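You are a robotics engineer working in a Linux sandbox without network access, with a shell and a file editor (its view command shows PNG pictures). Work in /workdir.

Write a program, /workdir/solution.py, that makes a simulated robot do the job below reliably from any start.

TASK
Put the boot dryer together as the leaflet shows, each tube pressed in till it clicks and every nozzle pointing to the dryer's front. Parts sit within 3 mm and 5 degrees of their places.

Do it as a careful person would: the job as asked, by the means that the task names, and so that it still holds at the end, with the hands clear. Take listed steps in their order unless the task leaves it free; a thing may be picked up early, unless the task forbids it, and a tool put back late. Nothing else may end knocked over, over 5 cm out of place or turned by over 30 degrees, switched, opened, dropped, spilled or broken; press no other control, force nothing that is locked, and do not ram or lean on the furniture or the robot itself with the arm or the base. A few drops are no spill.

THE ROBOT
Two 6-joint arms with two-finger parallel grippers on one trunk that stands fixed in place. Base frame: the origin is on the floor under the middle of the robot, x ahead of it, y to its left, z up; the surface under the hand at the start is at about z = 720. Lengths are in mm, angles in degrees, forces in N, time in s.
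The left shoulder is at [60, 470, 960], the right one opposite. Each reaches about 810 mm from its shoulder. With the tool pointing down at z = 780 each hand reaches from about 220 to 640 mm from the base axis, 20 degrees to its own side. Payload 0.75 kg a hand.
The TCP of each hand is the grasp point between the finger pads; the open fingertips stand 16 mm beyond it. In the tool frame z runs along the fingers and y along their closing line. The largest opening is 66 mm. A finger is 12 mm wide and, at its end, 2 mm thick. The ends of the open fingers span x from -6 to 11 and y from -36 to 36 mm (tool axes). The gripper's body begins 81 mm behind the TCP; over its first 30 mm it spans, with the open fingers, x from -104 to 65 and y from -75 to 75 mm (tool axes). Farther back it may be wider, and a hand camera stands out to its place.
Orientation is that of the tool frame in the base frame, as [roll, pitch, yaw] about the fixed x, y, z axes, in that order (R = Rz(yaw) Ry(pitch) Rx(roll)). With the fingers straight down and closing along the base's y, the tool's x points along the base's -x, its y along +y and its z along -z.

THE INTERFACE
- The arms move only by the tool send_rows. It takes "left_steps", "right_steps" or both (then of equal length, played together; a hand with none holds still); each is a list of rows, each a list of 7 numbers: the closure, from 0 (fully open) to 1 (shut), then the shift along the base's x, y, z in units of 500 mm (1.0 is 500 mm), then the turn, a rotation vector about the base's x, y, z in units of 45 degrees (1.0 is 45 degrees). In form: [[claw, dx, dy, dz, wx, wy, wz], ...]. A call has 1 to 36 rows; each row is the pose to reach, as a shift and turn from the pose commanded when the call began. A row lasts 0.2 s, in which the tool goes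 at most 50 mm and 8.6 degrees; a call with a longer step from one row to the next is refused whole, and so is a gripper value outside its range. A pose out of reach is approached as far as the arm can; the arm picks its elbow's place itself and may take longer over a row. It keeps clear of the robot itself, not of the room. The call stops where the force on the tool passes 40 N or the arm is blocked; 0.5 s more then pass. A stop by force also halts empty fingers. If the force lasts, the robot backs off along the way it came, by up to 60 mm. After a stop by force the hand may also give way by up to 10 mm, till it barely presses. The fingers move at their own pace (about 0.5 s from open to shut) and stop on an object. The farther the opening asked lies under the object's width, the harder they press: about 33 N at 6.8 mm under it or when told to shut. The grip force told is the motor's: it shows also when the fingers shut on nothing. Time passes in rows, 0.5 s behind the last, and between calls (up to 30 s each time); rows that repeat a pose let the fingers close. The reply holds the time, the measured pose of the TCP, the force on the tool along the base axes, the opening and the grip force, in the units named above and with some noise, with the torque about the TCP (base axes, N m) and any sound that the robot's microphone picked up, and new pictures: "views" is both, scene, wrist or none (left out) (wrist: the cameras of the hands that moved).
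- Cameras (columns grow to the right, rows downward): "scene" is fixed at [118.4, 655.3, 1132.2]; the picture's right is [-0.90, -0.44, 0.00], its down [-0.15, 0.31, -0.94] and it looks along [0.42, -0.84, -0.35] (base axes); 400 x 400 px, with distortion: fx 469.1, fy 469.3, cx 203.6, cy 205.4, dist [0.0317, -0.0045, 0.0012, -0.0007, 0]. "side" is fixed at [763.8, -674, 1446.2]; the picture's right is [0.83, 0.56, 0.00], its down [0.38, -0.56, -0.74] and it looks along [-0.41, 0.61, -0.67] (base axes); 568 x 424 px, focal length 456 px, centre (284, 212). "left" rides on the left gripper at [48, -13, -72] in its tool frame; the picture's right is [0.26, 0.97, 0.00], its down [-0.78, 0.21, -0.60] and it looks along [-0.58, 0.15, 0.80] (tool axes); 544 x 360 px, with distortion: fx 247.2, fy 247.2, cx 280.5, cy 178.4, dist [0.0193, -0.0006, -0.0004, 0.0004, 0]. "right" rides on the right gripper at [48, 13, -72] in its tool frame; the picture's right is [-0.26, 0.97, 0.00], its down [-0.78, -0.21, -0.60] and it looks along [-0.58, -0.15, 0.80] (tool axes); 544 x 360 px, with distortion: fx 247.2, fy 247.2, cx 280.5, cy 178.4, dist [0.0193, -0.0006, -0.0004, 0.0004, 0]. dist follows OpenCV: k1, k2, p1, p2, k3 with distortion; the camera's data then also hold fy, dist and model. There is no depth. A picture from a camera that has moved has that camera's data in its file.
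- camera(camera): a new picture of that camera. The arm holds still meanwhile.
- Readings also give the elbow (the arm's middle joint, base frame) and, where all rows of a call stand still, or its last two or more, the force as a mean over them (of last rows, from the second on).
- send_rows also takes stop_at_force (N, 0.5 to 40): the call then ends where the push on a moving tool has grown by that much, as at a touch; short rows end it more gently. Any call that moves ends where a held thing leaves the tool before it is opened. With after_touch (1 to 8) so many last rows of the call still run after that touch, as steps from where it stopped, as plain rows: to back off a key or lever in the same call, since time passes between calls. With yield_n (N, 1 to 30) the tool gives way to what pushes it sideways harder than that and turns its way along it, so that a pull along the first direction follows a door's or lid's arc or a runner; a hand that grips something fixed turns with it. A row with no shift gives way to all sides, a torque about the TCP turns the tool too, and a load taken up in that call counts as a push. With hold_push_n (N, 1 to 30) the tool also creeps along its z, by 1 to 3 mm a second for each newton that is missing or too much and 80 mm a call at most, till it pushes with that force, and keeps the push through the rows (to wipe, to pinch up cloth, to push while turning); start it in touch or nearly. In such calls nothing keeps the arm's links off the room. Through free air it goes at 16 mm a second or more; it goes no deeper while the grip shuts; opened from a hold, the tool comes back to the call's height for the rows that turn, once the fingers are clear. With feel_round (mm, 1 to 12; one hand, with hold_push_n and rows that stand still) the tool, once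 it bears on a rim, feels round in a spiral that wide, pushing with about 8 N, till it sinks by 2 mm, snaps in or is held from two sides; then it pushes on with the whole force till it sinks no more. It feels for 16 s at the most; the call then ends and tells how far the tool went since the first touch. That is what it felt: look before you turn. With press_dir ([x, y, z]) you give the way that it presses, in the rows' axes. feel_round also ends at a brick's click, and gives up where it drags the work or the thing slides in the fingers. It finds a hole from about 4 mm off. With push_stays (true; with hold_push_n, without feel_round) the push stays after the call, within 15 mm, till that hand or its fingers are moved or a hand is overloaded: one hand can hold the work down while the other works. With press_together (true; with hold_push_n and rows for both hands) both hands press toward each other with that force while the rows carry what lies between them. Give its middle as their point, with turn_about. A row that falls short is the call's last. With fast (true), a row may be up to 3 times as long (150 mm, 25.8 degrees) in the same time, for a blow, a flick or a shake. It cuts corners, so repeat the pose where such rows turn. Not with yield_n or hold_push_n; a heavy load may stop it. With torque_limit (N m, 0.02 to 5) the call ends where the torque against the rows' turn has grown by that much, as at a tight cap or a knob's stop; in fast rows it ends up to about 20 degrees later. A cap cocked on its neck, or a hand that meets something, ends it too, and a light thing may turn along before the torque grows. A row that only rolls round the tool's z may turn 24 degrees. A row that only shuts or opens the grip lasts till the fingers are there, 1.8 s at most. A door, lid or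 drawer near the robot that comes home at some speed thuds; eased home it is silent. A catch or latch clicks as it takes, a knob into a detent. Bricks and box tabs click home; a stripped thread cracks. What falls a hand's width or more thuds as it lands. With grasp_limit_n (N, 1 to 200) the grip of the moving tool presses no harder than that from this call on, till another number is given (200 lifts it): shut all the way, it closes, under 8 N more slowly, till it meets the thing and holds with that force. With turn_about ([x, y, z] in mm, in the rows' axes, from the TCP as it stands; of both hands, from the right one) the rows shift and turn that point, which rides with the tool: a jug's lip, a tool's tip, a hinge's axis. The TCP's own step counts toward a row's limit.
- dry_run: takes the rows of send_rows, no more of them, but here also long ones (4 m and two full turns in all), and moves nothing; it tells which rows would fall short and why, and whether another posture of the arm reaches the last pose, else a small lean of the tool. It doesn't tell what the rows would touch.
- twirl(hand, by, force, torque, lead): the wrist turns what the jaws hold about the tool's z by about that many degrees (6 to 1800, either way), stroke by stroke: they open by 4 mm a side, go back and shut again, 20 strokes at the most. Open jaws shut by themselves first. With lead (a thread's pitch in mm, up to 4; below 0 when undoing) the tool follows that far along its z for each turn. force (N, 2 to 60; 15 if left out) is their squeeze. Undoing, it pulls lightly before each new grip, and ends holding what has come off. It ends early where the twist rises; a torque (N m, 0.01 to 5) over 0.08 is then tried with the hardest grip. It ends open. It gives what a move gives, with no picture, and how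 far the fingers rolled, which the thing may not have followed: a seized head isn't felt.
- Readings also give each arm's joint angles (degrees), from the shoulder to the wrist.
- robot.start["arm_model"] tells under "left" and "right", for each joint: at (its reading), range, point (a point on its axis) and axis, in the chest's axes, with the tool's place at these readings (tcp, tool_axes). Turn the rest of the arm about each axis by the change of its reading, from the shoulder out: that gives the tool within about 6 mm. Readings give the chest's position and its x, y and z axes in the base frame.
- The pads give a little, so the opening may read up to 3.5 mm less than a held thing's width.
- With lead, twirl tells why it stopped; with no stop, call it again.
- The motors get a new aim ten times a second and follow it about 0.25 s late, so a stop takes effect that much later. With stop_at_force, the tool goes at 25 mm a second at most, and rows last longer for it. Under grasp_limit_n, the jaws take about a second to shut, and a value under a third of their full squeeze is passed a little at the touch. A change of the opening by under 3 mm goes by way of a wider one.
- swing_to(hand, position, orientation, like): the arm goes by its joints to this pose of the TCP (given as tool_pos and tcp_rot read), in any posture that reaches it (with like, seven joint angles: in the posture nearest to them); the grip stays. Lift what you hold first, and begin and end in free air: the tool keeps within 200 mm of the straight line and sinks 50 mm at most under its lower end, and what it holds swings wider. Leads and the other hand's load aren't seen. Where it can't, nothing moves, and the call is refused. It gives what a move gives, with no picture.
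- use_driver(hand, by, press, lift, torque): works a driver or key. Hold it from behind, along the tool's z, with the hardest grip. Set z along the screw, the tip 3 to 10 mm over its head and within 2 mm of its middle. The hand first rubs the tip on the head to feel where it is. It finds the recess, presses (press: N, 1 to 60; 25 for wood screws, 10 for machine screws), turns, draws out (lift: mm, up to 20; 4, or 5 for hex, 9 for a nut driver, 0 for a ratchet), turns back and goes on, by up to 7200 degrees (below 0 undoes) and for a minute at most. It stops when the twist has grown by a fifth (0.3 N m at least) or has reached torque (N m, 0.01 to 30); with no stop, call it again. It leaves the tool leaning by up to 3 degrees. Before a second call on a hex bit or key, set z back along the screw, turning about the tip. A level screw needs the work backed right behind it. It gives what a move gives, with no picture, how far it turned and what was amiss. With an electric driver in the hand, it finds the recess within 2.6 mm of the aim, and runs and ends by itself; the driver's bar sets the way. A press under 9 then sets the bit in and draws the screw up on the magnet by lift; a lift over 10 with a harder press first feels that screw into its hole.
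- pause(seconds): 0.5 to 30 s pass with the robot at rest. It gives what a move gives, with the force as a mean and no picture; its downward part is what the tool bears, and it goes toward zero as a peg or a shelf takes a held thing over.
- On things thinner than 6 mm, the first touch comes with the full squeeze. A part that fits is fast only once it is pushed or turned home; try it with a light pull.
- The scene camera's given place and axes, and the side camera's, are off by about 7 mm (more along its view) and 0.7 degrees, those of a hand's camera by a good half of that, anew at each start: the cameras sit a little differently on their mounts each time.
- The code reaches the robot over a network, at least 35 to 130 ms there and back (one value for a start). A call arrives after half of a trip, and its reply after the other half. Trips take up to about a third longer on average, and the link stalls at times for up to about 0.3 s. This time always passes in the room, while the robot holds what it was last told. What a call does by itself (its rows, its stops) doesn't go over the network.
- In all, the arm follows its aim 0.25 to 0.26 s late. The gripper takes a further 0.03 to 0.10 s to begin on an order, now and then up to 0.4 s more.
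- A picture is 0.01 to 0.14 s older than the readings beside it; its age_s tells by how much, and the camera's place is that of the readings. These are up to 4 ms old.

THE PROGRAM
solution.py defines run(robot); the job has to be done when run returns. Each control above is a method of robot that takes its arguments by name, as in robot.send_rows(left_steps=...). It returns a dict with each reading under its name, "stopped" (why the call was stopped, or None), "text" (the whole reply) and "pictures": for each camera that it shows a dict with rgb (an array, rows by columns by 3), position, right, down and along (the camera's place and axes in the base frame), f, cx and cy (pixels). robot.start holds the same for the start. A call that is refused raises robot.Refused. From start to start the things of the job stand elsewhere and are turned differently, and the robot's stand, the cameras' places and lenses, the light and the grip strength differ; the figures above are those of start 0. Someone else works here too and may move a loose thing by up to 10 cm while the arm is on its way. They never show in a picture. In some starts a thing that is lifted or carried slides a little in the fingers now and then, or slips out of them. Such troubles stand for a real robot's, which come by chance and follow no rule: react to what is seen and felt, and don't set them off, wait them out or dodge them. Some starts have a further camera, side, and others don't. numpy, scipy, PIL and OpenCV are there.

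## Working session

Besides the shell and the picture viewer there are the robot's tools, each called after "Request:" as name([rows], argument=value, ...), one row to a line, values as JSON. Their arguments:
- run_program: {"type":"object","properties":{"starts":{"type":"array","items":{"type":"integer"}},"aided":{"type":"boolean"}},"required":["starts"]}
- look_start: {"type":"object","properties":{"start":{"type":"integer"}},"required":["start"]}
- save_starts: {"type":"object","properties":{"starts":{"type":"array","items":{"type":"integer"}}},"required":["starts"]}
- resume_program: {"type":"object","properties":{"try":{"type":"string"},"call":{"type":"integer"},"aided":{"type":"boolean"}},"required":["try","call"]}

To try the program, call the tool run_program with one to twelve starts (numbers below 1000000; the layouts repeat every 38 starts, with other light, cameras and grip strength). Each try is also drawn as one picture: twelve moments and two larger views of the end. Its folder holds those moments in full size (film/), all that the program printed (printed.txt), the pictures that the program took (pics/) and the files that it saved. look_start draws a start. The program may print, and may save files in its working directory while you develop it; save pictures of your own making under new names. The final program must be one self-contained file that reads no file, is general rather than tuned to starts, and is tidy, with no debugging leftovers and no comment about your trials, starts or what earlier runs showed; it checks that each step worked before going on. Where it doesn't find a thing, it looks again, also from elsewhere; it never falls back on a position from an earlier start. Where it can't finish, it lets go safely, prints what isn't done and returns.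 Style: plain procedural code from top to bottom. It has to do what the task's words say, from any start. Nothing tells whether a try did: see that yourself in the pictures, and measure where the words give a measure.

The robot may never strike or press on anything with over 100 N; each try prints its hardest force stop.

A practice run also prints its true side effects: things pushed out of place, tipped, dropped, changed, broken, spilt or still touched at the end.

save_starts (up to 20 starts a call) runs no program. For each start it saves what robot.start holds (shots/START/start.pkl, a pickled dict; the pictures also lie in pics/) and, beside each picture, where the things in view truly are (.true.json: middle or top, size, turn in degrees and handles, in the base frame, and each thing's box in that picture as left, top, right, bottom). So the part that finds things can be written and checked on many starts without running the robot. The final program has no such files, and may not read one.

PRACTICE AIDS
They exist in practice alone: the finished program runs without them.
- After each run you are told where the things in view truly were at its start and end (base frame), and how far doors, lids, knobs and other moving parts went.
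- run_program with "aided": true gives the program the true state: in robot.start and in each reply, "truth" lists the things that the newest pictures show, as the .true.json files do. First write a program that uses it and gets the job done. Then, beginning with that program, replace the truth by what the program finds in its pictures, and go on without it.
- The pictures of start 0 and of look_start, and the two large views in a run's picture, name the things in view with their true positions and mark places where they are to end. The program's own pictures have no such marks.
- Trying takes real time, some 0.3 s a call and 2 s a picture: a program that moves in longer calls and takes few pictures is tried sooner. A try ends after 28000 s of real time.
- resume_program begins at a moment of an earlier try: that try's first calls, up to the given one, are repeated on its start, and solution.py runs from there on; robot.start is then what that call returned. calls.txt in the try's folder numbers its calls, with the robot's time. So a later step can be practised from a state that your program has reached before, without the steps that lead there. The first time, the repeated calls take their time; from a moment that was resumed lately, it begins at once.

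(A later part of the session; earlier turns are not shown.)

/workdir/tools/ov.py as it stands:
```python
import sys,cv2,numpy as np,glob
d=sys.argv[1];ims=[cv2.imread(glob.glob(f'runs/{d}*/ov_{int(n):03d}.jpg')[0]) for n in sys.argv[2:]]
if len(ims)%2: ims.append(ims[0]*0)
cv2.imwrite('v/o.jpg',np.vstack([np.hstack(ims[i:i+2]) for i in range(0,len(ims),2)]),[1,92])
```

```bash
cd /workdir; grep -v " mv " runs/012_start4/dbg.txt | cut -c1-230 | head -120
```

```text
 < board_in view = [[474.6 20.5 744.1]y0t1 0.50]  
> survey 4 cpu 12
> look_over [0.0 270.0 30.0] -75 cpu 12
   #4 look l  [5.1 0.2 0.3 1.8 -1.8 -2.5] bo:0.70/228 ba:0.74/319(-0,-0,0 y0.0)
   #4 look l  [-0.1 0.1 -0.1 0.0 -0.0 0.0] bo:0.70/228 ba:0.74/319(-0,-0,0 y-0.0)
> look_over [0.0 270.0 30.0] -15 cpu 17
   #7 look l  [-0.4 0.1 0.2 0.0 0.1 0.1] bo:0.78/70 ba:0.76/84(-0,-0,0 y-0.0)
   #7 look l  [-0.0 -0.1 0.0 0.0 0.0 0.0] bo:0.78/70 ba:0.75/83(-0,-0,0 y-0.0)
> look_over [0.0 -270.0 30.0] 75 cpu 19
   #11 look r  [5.7 -1.2 -0.6 -0.6 0.8 2.9] bo:0.71/376 ba:0.73/321(-0,-0,0 y-0.0)
   #11 look r  [0.0 0.0 0.0 -0.0 -0.0 0.0] bo:0.72/375 ba:0.73/321(-0,-0,0 y0.0)
> look_over [0.0 -270.0 30.0] 15 cpu 24
   #14 look r  [0.7 -0.1 -0.1 -0.2 -0.1 0.1] bo:0.65/354 ba:0.83/53
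   #14 look r  [0.1 0.1 0.0 -0.0 0.0 0.0] bo:0.64/354 ba:0.83/53
 < best_guess orange = [[-59.8 -319.2 2.9]y61t0 0.70]  
 < best_guess teal = [[-59.9 -215.6 3.2]y-26t0 0.69]  
 < best_guess orange = [[54.8 -215.6 2.3]y35t0 0.62]  
 < best_guess teal = [[-59.9 -215.6 3.2]y-26t0 0.69]  
 < best_guess orange = [[54.8 -215.6 2.3]y35t0 0.62]  
 < best_guess teal = [[55.4 -319.9 2.3]y-49t1 0.64]  
 < best_guess orange = [[54.8 -215.6 2.3]y35t0 0.62]  
 < best_guess long = [[-61.0 214.9 0.1]y0t0 0.76]  
 < best_guess short = [[54.6 214.6 0.1]y1t1 0.72]  
 < best_guess long = [[54.6 320.2 0.1]y1t0 0.75]  
 < best_guess short = [[-60.6 319.9 -0.5]y-0t0 0.75]  
 < best_guess short = [[-60.6 319.9 -0.5]y-0t0 0.75]  
 < best_guess short = [[54.6 214.6 0.1]y1t1 0.72]  
 < survey 4 = True  
> fill seat[41.8 -75.0 58.2] long cpu 78
> take plan(1.3 left long@[54.6 320.2 0.1] h42 t60 rel-90) cpu 82
   #17 look l  [-1.9 1.1 -0.9 0.0 -0.4 -0.2] bo:0.81/100 ba:0.72/212(-0,-0,0 y0.0) lo:0.93/96(-1,1,1) or:0.83/22 lo:0.75/83(-1,-1,1) or:0.73/16
   #19 look l  [0.4 0.3 -0.2 0.1 0.1 0.0] bo:0.87/30 ba:0.74/27 lo:0.67/197(-1,0,1) lo:0.73/51 sh:0.85/25
   #21 look l  [-0.4 0.3 -0.1 0.0 -0.0 0.0] bo:0.90/27 ba:0.65/28 lo:0.70/204(-0,-0,1) lo:0.75/44 sh:0.81/28
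   #24 look l  [-0.2 -0.1 -0.4 0.1 0.1 0.0] bo:0.84/26 ba:0.62/23 lo:0.76/189(-0,-0,1) lo:0.79/43
   #27 look l  [-0.0 -0.1 0.1 -0.0 0.0 -0.0] bo:0.84/25 lo*:0.74/160(-0,-1,-0) lo:0.80/56
   #29 look l  [-0.0 0.0 0.2 -0.0 0.0 -0.0] bo:0.76/26 ba:0.73/20 lo*:0.51/160(0,-0,15 t1/1) lo:0.71/75(-1,-1,1)
   #29 look l  [-0.0 0.0 0.1 -0.0 0.0 -0.0] bo:0.82/24 ba:0.74/20 lo*:0.49/159(0,0,16 t2/1) lo:0.71/76(-1,-0,1)
   #29 look l  [0.0 0.0 0.1 -0.0 0.0 -0.0] bo:0.79/25 ba:0.74/20 lo*:0.46/159(-0,1,16 t2/1) lo:0.71/78(-1,-0,1)
> set_down plan(1.3 left long@[54.8 320.0 0.0] h42 t60 rel-90) cpu 95
 < choose_seat left plan(1.3 left long@[54.8 320.0 0.0] h42 t60 rel-90) = [seat[41.8 -75.1 58.3] 10]  
   #31 look l  [0.1 -0.0 -1.3 0.2 -0.0 -0.0] lo*:0.48/160(0,0,15 t5/5) te:0.79/45 or:0.98/19
   #33 look l  [-0.2 -0.0 -0.3 -0.0 0.0 -0.0] bo:0.65/73 lo*:0.47/157(0,-1,15 t2/2) or:0.54/83(0,-1,0 y0.7) or:0.87/67(-1,1,1 y-0.0) te:0.91/25
   #33 look l  [-0.0 0.0 -0.1 -0.0 0.0 -0.0] bo:0.66/73 lo*:0.36/163(0,-1,15 t2/2) or:0.54/85(0,-0,0 y0.7) te:0.49/19 or:0.87/67(-1,1,1 y-0.1) te:0.91/25
   #33 look l  [-0.0 0.0 -0.1 -0.0 0.0 -0.0] bo:0.66/73 lo*:0.28/193(0,-1,14 t2/2) or:0.56/82(0,-1,0 y0.8) te:0.51/18 or:0.87/67(-1,1,1 y-0.0) te:0.91/25
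   #37 look l  [-0.4 -0.1 -0.4 -0.0 0.0 0.0] bo:0.74/84 ba:0.27/115(-0,-0,0 y-0.0) lo*:0.49/157(1,-1,15 t0/1) or:0.64/65(0,-1,0 y0.9) or:0.90/69(-1,1,1 y-0.0) te:0.82/53
   #37 look l  [-0.3 0.1 -0.4 -0.0 0.0 0.0] bo:0.76/81 ba:0.27/120(-0,-0,0 y-0.0) lo*:0.37/163(1,-1,15 t0/1) or:0.63/67(0,-0,0 y1.0) or:0.91/68(-1,1,1 y-0.1) te:0.78/54
   #37 look l  [-0.2 0.1 -0.2 -0.0 0.0 0.0] bo:0.76/81 ba:0.28/120(-0,-0,0 y-0.0) lo*:0.25/206(1,-1,15 t0/1) or:0.64/64(0,-0,0 y1.1) or:0.91/67(-1,1,1 y-0.1) te:0.83/53
   #37 look l  [-0.1 0.0 -0.1 -0.0 -0.0 -0.0] bo:0.78/81 ba:0.25/115(-0,-0,0 y-0.0) lo*:0.50/158(1,-1,15 t0/1) or:0.65/64(0,-0,0 y1.2) or:0.91/67(-0,1,1 y-0.1) te:0.80/55
   #37 look l  [-0.0 0.0 -0.1 -0.0 -0.0 -0.0] bo:0.79/80 ba:0.21/112(-0,-0,0 y-0.0) lo*:0.50/158(1,-1,15 t1/1) or:0.66/64(0,-0,0 y1.2) or:0.91/67(-0,1,1 y-0.1) te:0.82/55
 !! FAILED is_there view base@[-0.2 -0.0 0.1]
 < hover left seat[41.8 -75.1 58.3] 10 = False [-0.0 0.2 33.6] 
> survey 2 cpu 107
> look_over [-0.2 -0.0 30.0] 14.70 cpu 107
   #41 look r  [1.1 0.5 0.3 -0.1 -0.1 -0.2] bo:0.71/209 or:0.72/87(0,-0,0 y0.5) te:0.73/85(0,-0,-0 y1.0) lo:0.57/30 or:0.92/22 te:0.72/118(0,-0,0 y-0.4 t1/0)
> look_over [-0.2 -0.0 30.0] 84.70 cpu 114
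   #44 look r  [0.3 0.4 -0.2 0.1 0.0 0.1] bo:0.88/91 sh:0.67/67(-0,0,0) lo:0.74/91(-1,0,1)
 < best_guess base = [[-0.2 0.3 0.0]y0t0 0.76]  
 < survey 2 = True  
 < choose_seat left plan(1.3 left long@[54.8 320.0 0.0] h42 t60 rel-90) = [seat[42.1 -74.6 58.2] 10]  
   #47 look l  [-0.1 -0.0 -0.0 0.0 0.0 -0.0] lo*:0.47/158(0,0,15 t4/4) or:0.79/21 te:0.68/43 or:0.98/19
   #49 look l  [-0.2 0.0 -0.0 -0.0 -0.0 -0.0] bo:0.63/63 lo*:0.50/157(1,-0,15) or:0.48/77(0,-0,0 y0.5) te:0.31/16 or:0.89/62(-1,0,1 y-0.1)
   #49 look l  [-0.1 0.0 -0.0 -0.0 -0.0 -0.0] bo:0.64/62 lo*:0.38/163(1,-0,15) or:0.47/78(0,-0,0 y0.5) te:0.31/18 or:0.89/62(-1,0,1 y-0.1)
   #49 look l  [-0.1 0.0 -0.0 -0.0 -0.0 -0.0] bo:0.63/63 lo*:0.32/163(0,-0,15) or:0.48/78(0,-0,0 y0.5) te:0.32/18 or:0.89/62(-1,0,1 y-0.1)
   #53 look l  [0.0 -0.0 -0.1 -0.0 -0.0 0.0] bo:0.77/79 ba:0.33/117(-0,0,0 y0.2) lo*:0.50/158(0,0,14) or:0.62/63(0,-0,0 y0.5) or:0.89/68(-1,0,1 y-0.1) te:0.82/51
   #53 look l  [0.0 -0.0 -0.1 -0.0 -0.0 0.0] bo:0.77/79 ba:0.35/118(-0,0,0 y0.2) lo*:0.37/164(0,0,14) or:0.61/67(0,-0,0 y0.6) or:0.89/68(-1,0,1 y-0.1) te:0.82/51
   #53 look l  [0.0 0.0 -0.1 -0.0 -0.0 0.0] bo:0.77/79 ba:0.33/121(-0,0,0 y0.2) lo*:0.35/165(0,0,14) or:0.62/67(0,-0,0 y0.7) or:0.89/68(-1,0,1 y-0.1) te:0.84/51
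   #53 look l  [-0.0 0.0 -0.1 -0.0 -0.0 0.0] bo:0.78/78 ba:0.25/111(-0,0,0 y0.2) lo*:0.50/158(0,0,14) or:0.63/64(0,-0,1 y0.7) or:0.89/68(-1,0,1 y-0.1) te:0.83/51
   #53 look l  [0.0 0.0 -0.1 0.0 -0.0 0.0] bo:0.78/78 ba:0.25/107(-0,0,0 y0.2) lo*:0.50/157(0,0,14) or:0.63/64(0,-0,1 y0.8) or:0.89/68(-1,0,1 y-0.1) te:0.83/51
 !! FAILED is_there view base@[-0.2 0.3 0.0]
 < hover left seat[42.1 -74.6 58.2] 10 = False [-0.1 0.4 32.0] 
> survey 2 cpu 132
> look_over [-0.2 0.3 30.0] -82.41 cpu 132
   #56 look l  [0.1 0.2 -0.2 0.1 -0.1 0.2] bo:0.76/45 lo*:0.49/157(1,-10,9 t46/46)
> look_over [-0.2 0.3 30.0] -12.41 cpu 135
   #59 look l  [-0.1 -0.5 0.7 -0.1 -0.1 -0.2] bo:0.83/141 lo*:0.47/157(11,-2,9 t46/46) sh:0.73/80(-0,0,0) or:0.73/92(0,-0,1 y0.6) te:0.69/68(1,-0,-0 y1.1) lo:0.81/104(-1,-0,1) te:0.74/104(0,0,0 y-0.3 t1/0)
 < best_guess base = [[-0.5 0.3 -0.0]y0t0 0.28]  
 < best_guess base = [[-0.5 0.3 -0.0]y0t0 0.28]  
> look_over [0.0 0.0 30.0] 0 cpu 144
   #62 look l  [-0.2 -0.1 0.2 -0.0 -0.0 -0.1] bo:0.84/115 lo*:0.46/157(10,0,9 t46/46) sh:0.65/32 or:0.76/101(0,0,0 y0.3) lo:0.79/119(-1,-0,1) sh:0.64/42 te:0.76/21
 < best_guess base = [[-0.5 0.2 -0.0]y0t0 0.30]  
 < best_guess base = [[-0.5 0.2 -0.0]y0t0 0.30]  
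> look_over [90.0 130.0 30.0] -20 cpu 157
   #65 look l  [0.2 0.1 0.1 0.1 -0.0 -0.1] bo:0.88/88 lo*:0.45/157(12,-4,7 t61/61) sh:0.62/61(-1,-0,0)
 < best_guess base = [[-0.3 0.2 0.0]y0t0 0.40]  
 < best_guess base = [[-0.3 0.2 0.0]y0t0 0.40]  
> look_over [90.0 -130.0 30.0] 20 cpu 173
   #69 look r  [-0.8 -0.7 0.3 0.0 -0.1 -0.0] bo:0.84/175 or:0.75/145(-0,0,1 y0.2) te:0.77/117(1,-1,-0 y0.7)
 < best_guess base = [[-0.2 0.1 0.0]y0t0 0.45]  
 < best_guess base = [[-0.1 0.1 0.0]y-0t0 0.53]  
 < survey 2 = True  
 < choose_seat left plan(1.3 left long@[54.8 320.0 0.0] h42 t60 rel-90) = [seat[41.9 -74.9 58.3] 10]  
   #72 look l  [0.1 -0.1 0.1 -0.0 -0.0 0.1] lo*:0.41/157(-2,1,14 t4/4) or:0.80/18 te:0.63/41 or:0.97/17
   #74 look l  [-0.1 0.0 0.1 -0.0 0.0 -0.0] bo:0.68/59 lo*:0.49/160(-0,-1,15 t1/1) or:0.56/70(0,0,0 y0.2) te:0.30/16 or:0.90/61(-1,0,1 y-0.1)
   #74 look l  [-0.1 0.0 0.0 -0.0 0.0 -0.0] bo:0.67/59 lo*:0.36/185(-0,-1,15 t1/1) or:0.55/71(0,0,0 y0.2) te:0.29/16 or:0.90/61(-1,0,1 y-0.1)
   #74 look l  [-0.1 0.0 0.0 -0.0 0.0 -0.0] bo:0.67/59 lo*:0.24/199(-0,-1,15 t1/1) or:0.56/70(0,0,0 y0.2) te:0.31/16 or:0.90/61(-0,0,1 y-0.1)
   #80 look l  [-0.1 -0.1 -0.0 -0.0 -0.0 -0.0] bo:0.74/73 ba:0.24/104(-0,0,0 y-0.0) lo*:0.49/160(0,-0,14 t0/1) or:0.49/69(0,0,0 y0.2) or:0.89/68(-0,0,1 y-0.1) te:0.87/42
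   #80 look l  [-0.1 -0.1 -0.0 -0.0 -0.0 -0.0] bo:0.73/72 ba:0.27/106(-0,0,0 y-0.0) lo*:0.36/178(0,-0,14 t0/1) or:0.46/73(0,0,0 y0.2) or:0.89/67(-0,0,1 y-0.1) te:0.88/42
   #80 look l  [-0.1 -0.1 -0.0 -0.0 -0.0 -0.0] bo:0.73/72 ba:0.26/106(-0,0,0 y-0.0) lo*:0.34/200(0,-0,14 t0/1) or:0.48/72(0,0,1 y0.2) or:0.89/67(-0,0,1 y-0.1) te:0.91/42
   #80 look l  [-0.0 -0.0 -0.0 -0.0 0.0 -0.0] bo:0.72/73 ba:0.24/102(-0,0,0 y-0.0) lo*:0.48/157(0,0,14 t0/1) or:0.48/69(0,0,1 y0.2) or:0.89/67(-0,1,1 y-0.2) te:0.91/42
   #80 look l  [0.0 -0.0 -0.1 -0.0 -0.0 -0.0] bo:0.78/66 ba:0.25/105(-0,0,0 y-0.0) lo*:0.48/157(0,0,14 t0/1) or:0.74/42 or:0.89/67(-0,1,1 y-0.2) te:0.89/42
 !! FAILED is_there view base@[-0.1 0.1 0.0]
 < hover left seat[41.9 -74.9 58.3] 10 = False [0.5 -0.4 34.0] 
> survey 2 cpu 211
> look_over [-0.1 0.1 30.0] -82.41 cpu 211
   #83 look l  [0.3 -0.1 0.2 -0.0 -0.1 0.0] bo:0.90/43 lo*:0.50/157(2,-11,9 t47/47)
> look_over [-0.1 0.1 30.0] -12.41 cpu 214
   #86 look l  [-0.3 -0.2 0.0 -0.1 0.0 -0.1] bo:0.82/137 lo*:0.44/158(11,-1,9 t47/47) sh:0.74/80(-1,-0,0) or:0.76/93(-0,0,1 y0.1) te:0.70/64(1,-1,-0 y0.7) lo:0.81/104(-1,-0,1) te:0.69/93(0,0,1 y-0.2 t1/0)
 < best_guess base = [[-0.1 0.1 0.0]y-0t0 0.30]  
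 < best_guess base = [[-0.1 0.1 0.0]y-0t0 0.30]  
> look_over [0.0 0.0 30.0] 0 cpu 224
   #89 look l  [-0.1 0.0 0.1 -0.0 0.0 0.0] bo:0.86/113 lo*:0.45/158(11,0,10 t48/47) sh:0.69/32 or:0.75/101(-0,0,0 y-0.1) lo:0.78/119(-1,-0,1) sh:0.63/43 te:0.75/20
 < best_guess base = [[-0.1 0.1 0.0]y-0t0 0.31]  
 < best_guess base = [[-0.1 0.1 0.0]y-0t0 0.31]  
> look_over [90.0 130.0 30.0] -20 cpu 238
   #92 look l  [0.0 0.1 0.1 0.1 -0.0 -0.1] bo:0.88/86 lo*:0.43/157(12,-4,6 t63/63) sh:0.60/54
 < best_guess base = [[-0.1 0.1 0.0]y-0t0 0.41]  
 < best_guess base = [[-0.1 0.1 0.0]y-0t0 0.41]  
> look_over [90.0 -130.0 30.0] 20 cpu 258
   #96 look r  [-0.2 -0.0 0.0 0.0 -0.0 -0.0] bo:0.86/175 or:0.73/147(-0,0,0 y-0.0) te:0.76/119(1,-1,-0 y0.6)
 < best_guess base = [[-0.1 0.1 0.0]y-0t0 0.45]  
```

View /workdir/runs/012_start4/film.png

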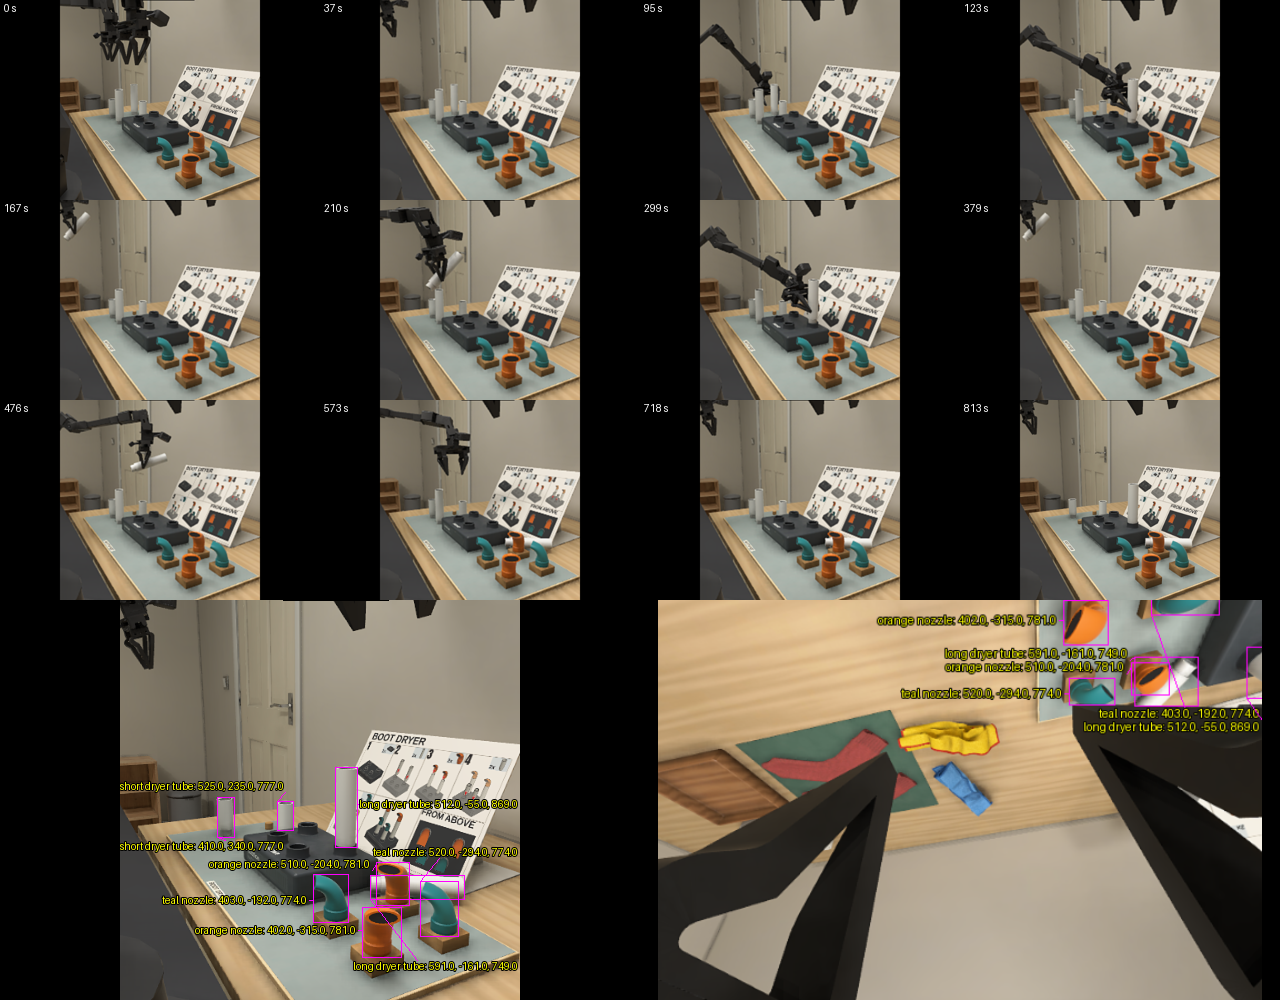

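```bash
cd /workdir; python tools/ov.py 012 27 29 33 37 56 62; grep -n " mv " runs/012_start4/dbg.txt | sed -n 14,28p | cut -c1-200; tail -3 runs/012_start4/dbg.txt | cut -c1-200; grep -A32 "^> take" runs/012_start4/dbg.txt | tail -5 | cut -c1-100;  grep -B12 -A3 snap runs/012_start4/dbg.txt | cut -c1-220
```

```text
46:    #20 mv l 95.3 4 [531.5 374.2 798.2] F [2.6 -0.3 2.4] w 66.0 q [ -10   49   87   65   75 -134]  
48:    #22 mv l 97.2 4 [531.6 347.7 781.4] F [-7.6 0.0 4.6] w 66.0 q [  -7   51   87   67   72 -134]  
49:    #23 mv l 98.2 2 [532.8 345.5 780.5] F [-8.1 -0.8 4.3] w 66.0 q [  -6   52   87   67   72 -134]  
51:    #25 mv l 99.7 2 [533.8 345.2 780.7] F [5.5 0.8 -4.1] w 66.0 q [  -6   52   87   68   72 -134]  
52:    #26 mv l 101.1 3 [534.9 345.3 780.5] F [3.3 -0.5 0.8] w 35.8 q [  -6   52   87   68   72 -134]  
54:    #28 mv l 104.6 9 [535.7 346.1 818.4] F [12.0 0.7 -9.2] w 35.8 q [  -6   47   88   67   74 -131]  
60:    #30 mv l 115.7 21 [521.7 -51.0 945.4] F [-11.1 8.6 1.0] w 35.8 q [ 39  47  60  69  37 -85]  
62:    #32 mv l 117.5 4 [519.3 -46.0 887.5] F [3.0 -2.0 3.4] w 35.0 q [ 39  51  62  72  36 -87]  
66:    #34 mv l 122.9 3 [520.2 -47.0 867.9] F [-13.3 10.3 4.1] w 35.0 q [ 39  54  60  73  37 -88]  
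67:    #35 mv l 123.9 2 [520.5 -47.3 867.8] F [-12.3 11.1 3.0] w 35.0 q [ 39  54  60  72  37 -87]  
68:    #36 mv l 124.9 2 [520.3 -49.3 870.1] F [-10.7 9.1 2.2] w 35.0 q [ 39  54  59  72  37 -87]  
78:    #38 mv l 141.5 26 [281.2 465.0 1142.8] F [5.7 -0.7 4.3] w 35.0 q [  2 -34 106  -1  92   1]  
79:    #39 mv r 147.2 25 [346.7 0.6 964.8] F [-7.3 -12.2 -2.1] w 66.1 q [ 63  35  58 -12  79  56]  
80:    #40 mv r 148.2 2 [349.5 1.2 973.3] F [0.4 1.2 -5.0] w 66.1 q [ 63  34  57 -12  79  57]  
83:    #42 mv r 153.8 15 [448.4 -101.9 979.2] F [15.4 11.6 2.2] w 66.1 q [ 39  30  64  13  76 -39]  
 < fill seat[41.6 75.4 58.1] long = None  
    #213 mv l 813.0 33 [279.5 468.4 1140.3] F [5.5 -0.5 4.9] w 66.0 q [  0 -35 107   0  92   1]  
END cpu 607
    #174 mv l 756.7 2 [519.6 -44.0 872.0] F [1.3 -3.3 3.8] w 36.0 q [ 56  54  53 -43  40  66]  
    #175 mv l 757.7 2 [518.2 -41.6 859.2] F [-9.7 15.8 1.7] w 36.0 q [ 56  54  53 -42  41  65]  
    #176 mv l 758.7 2 [518.1 -46.4 866.2] F [4.3 -7.3 -3.1] w 36.0 q [ 56  54  52 -43  41  65]  
    #177 mv l 759.7 2 [517.8 -42.4 858.5] F [12.5 -18.9 -5.6] w 36.0 q [ 56  54  53 -43  40  66]  
    #178 mv l 760.7 2 [518.3 -42.2 859.8] F [-0.4 0.4 -6.7] w 36.0 q [ 56  54  53 -43  40  66]  
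    #197 mv l 780.3 2 [518.3 -44.4 862.6] F [0.9 -1.2 -6.1] w 36.0 q [ 56  55  52 -43  42  66]  
   #198 look l  [0.1 0.2 0.1 -0.0 -0.0 0.0] ba:0.75/95(-0,0,-0 y0.1) lo:0.95/47 lo*:0.78/145(1,-0,-1)
 < hover left seat[41.9 -74.6 58.2] 310 = True [-0.9 -0.4 20.4] 
    #199 mv l 781.8 2 [519.4 -43.6 862.9] F [-1.4 3.2 3.5] w 36.0 q [ 56  55  52 -45  41  68]  
    #200 mv l 782.8 2 [518.8 -42.9 860.6] F [3.0 -3.1 2.9] w 36.0 q [ 56  55  53 -45  41  69]  
    #201 mv l 783.8 2 [519.0 -42.9 858.7] F [1.9 -3.2 2.6] w 36.0 q [ 56  55  53 -46  41  69]  
    #202 mv l 784.8 2 [518.9 -43.0 855.4] F [-1.2 2.2 2.4] w 36.0 q [ 56  55  53 -46  40  70]  
    #203 mv l 785.8 2 [517.9 -42.6 849.1] F [-8.7 12.7 2.7] w 36.0 q [ 56  56  53 -46  40  70]  
    #204 mv l 786.8 2 [518.4 -43.2 848.2] F [-0.7 1.0 4.8] w 36.0 q [ 56  56  53 -46  40  70]  
    #205 mv l 787.8 2 [518.4 -43.0 846.3] F [1.3 -1.8 3.1] w 36.0 q [ 56  56  53 -47  40  71]  
    #206 mv l 788.8 2 [518.5 -43.4 843.6] F [-0.1 -1.0 4.2] w 36.0 q [ 56  56  53 -47  40  71]  
    #207 mv l 789.8 2 [518.9 -43.5 843.1] F [-2.0 1.6 5.6] w 36.0 q [ 56  56  53 -47  40  71]  
    #208 mv l 790.8 2 [519.9 -43.3 842.1] F [-4.4 5.8 6.7] w 36.0 q [ 56  57  53 -48  39  72]  !! ['heard: snap']
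    #209 mv l 791.5 1 [519.9 -43.3 842.1] F [1.4 -2.2 5.4] w 36.0 q [ 56  57  53 -48  39  72]  
 < lower left seat[41.8 -74.6 58.2] 310 = -0.29 [1.3 -0.4 -0.3] 
 < insert left seat[41.8 -74.6 58.2] 310 = True [1.3 -0.4 -0.3] 
```

View /workdir/v/o.jpg

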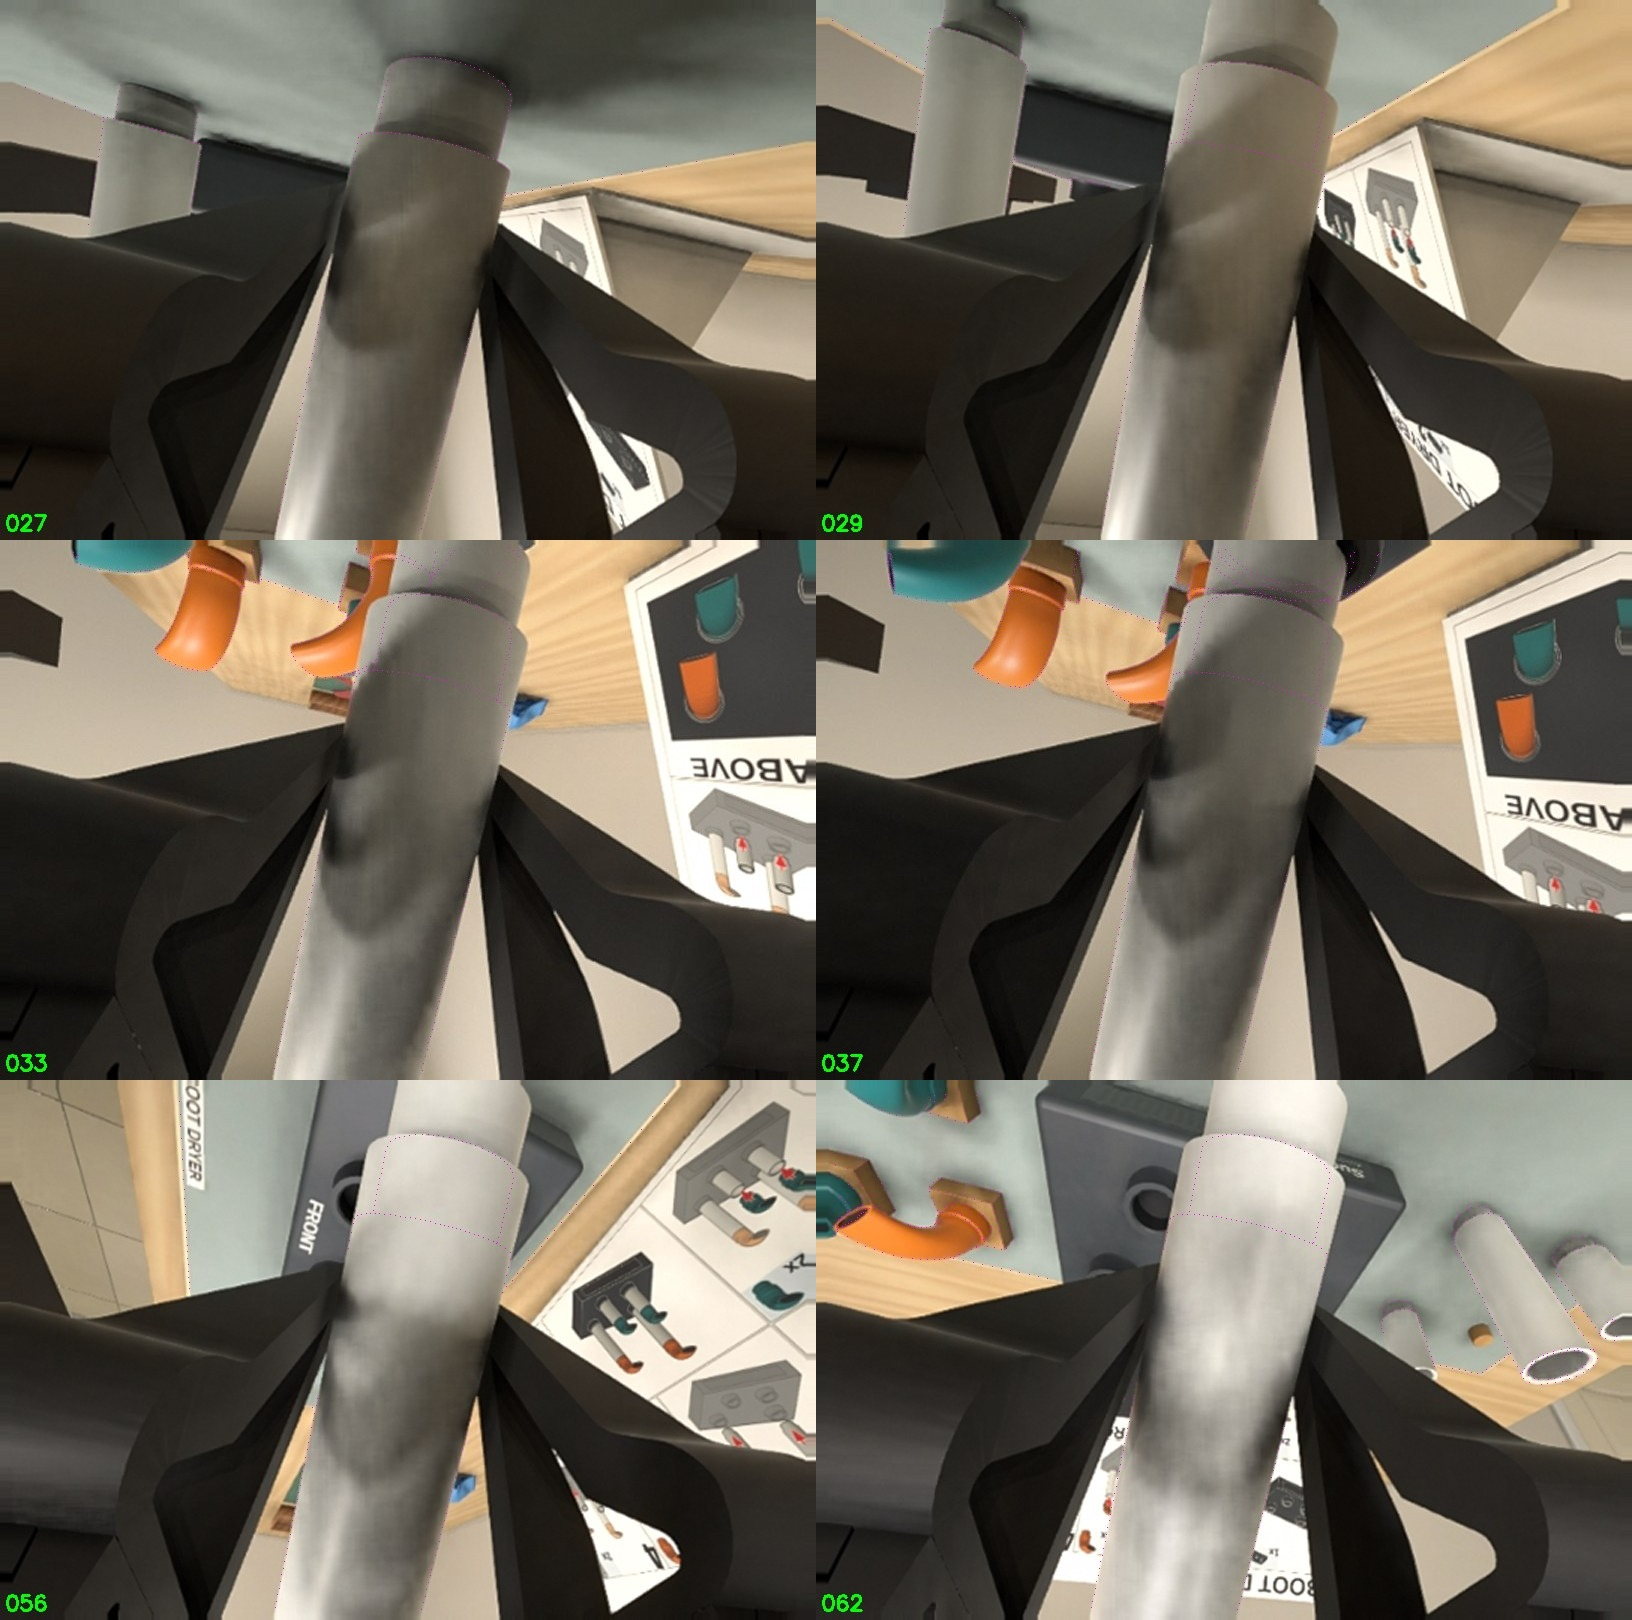

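```bash
cd /workdir/runs/012_start4; python - <<'EOF'
import os,glob,re,numpy as np
T={int(l.split()[0]):(float(l.split()[1]),l.split()[3]) for l in open('calls.txt') if l[0].isdigit()}
f=sorted(glob.glob('ov_*.jpg'));t0=os.path.getmtime(f[0]);prev=None
for x in f[:22]+f[-14:]:
    n=int(x[3:6]);t=os.path.getmtime(x)-t0
    if prev: print(n,'calls',n-prev[0],'sim %.1f'%(T[n][0]-T[prev[0]][0]),'real %.1f'%(t-prev[1]))
    prev=n,t
print(len(f),os.path.getmtime('film.png')-t0,os.path.getmtime('dbg.txt')-t0)
import time;print(time.ctime(t0))
EOF
ls pics | wc -l; du -sh .; nproc; df -h /workdir | tail -1
```

```text
7 calls 3 sim 8.4 real 11.4
11 calls 4 sim 10.9 real 18.9
14 calls 3 sim 8.3 real 11.6
17 calls 3 sim 38.9 real 101.3
19 calls 2 sim 3.6 real 5.4
21 calls 2 sim 2.5 real 4.7
24 calls 3 sim 2.9 real 5.1
27 calls 3 sim 3.0 real 6.9
29 calls 2 sim 3.5 real 11.1
31 calls 2 sim 11.0 real 14.6
33 calls 2 sim 1.9 real 7.7
37 calls 4 sim 7.3 real 15.8
41 calls 4 sim 23.3 real 34.8
44 calls 3 sim 6.7 real 9.3
47 calls 3 sim 18.3 real 31.5
49 calls 2 sim 1.7 real 7.3
53 calls 4 sim 7.3 real 16.7
56 calls 3 sim 12.2 real 21.7
59 calls 3 sim 5.6 real 10.9
62 calls 3 sim 11.3 real 26.7
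65 calls 3 sim 16.3 real 34.6
152 calls 87 sim 494.3 real 1006.2
154 calls 2 sim 2.2 real 3.7
158 calls 4 sim 3.9 real 8.4
161 calls 3 sim 5.3 real 7.0
163 calls 2 sim 1.8 real 6.3
165 calls 2 sim 4.6 real 9.3
167 calls 2 sim 9.0 real 19.8
169 calls 2 sim 2.5 real 5.9
173 calls 4 sim 4.1 real 8.0
181 calls 8 sim 9.1 real 17.1
186 calls 5 sim 5.1 real 9.0
192 calls 6 sim 5.5 real 10.2
198 calls 6 sim 5.4 real 10.4
212 calls 14 sim 14.6 real 31.5
62 -1797889868.7080119 1587.6274404525757
Mon Dec 21 21:51:08 2026
132
40M	.
2
/dev/vda        252G  2.0G   80G   3% /
```

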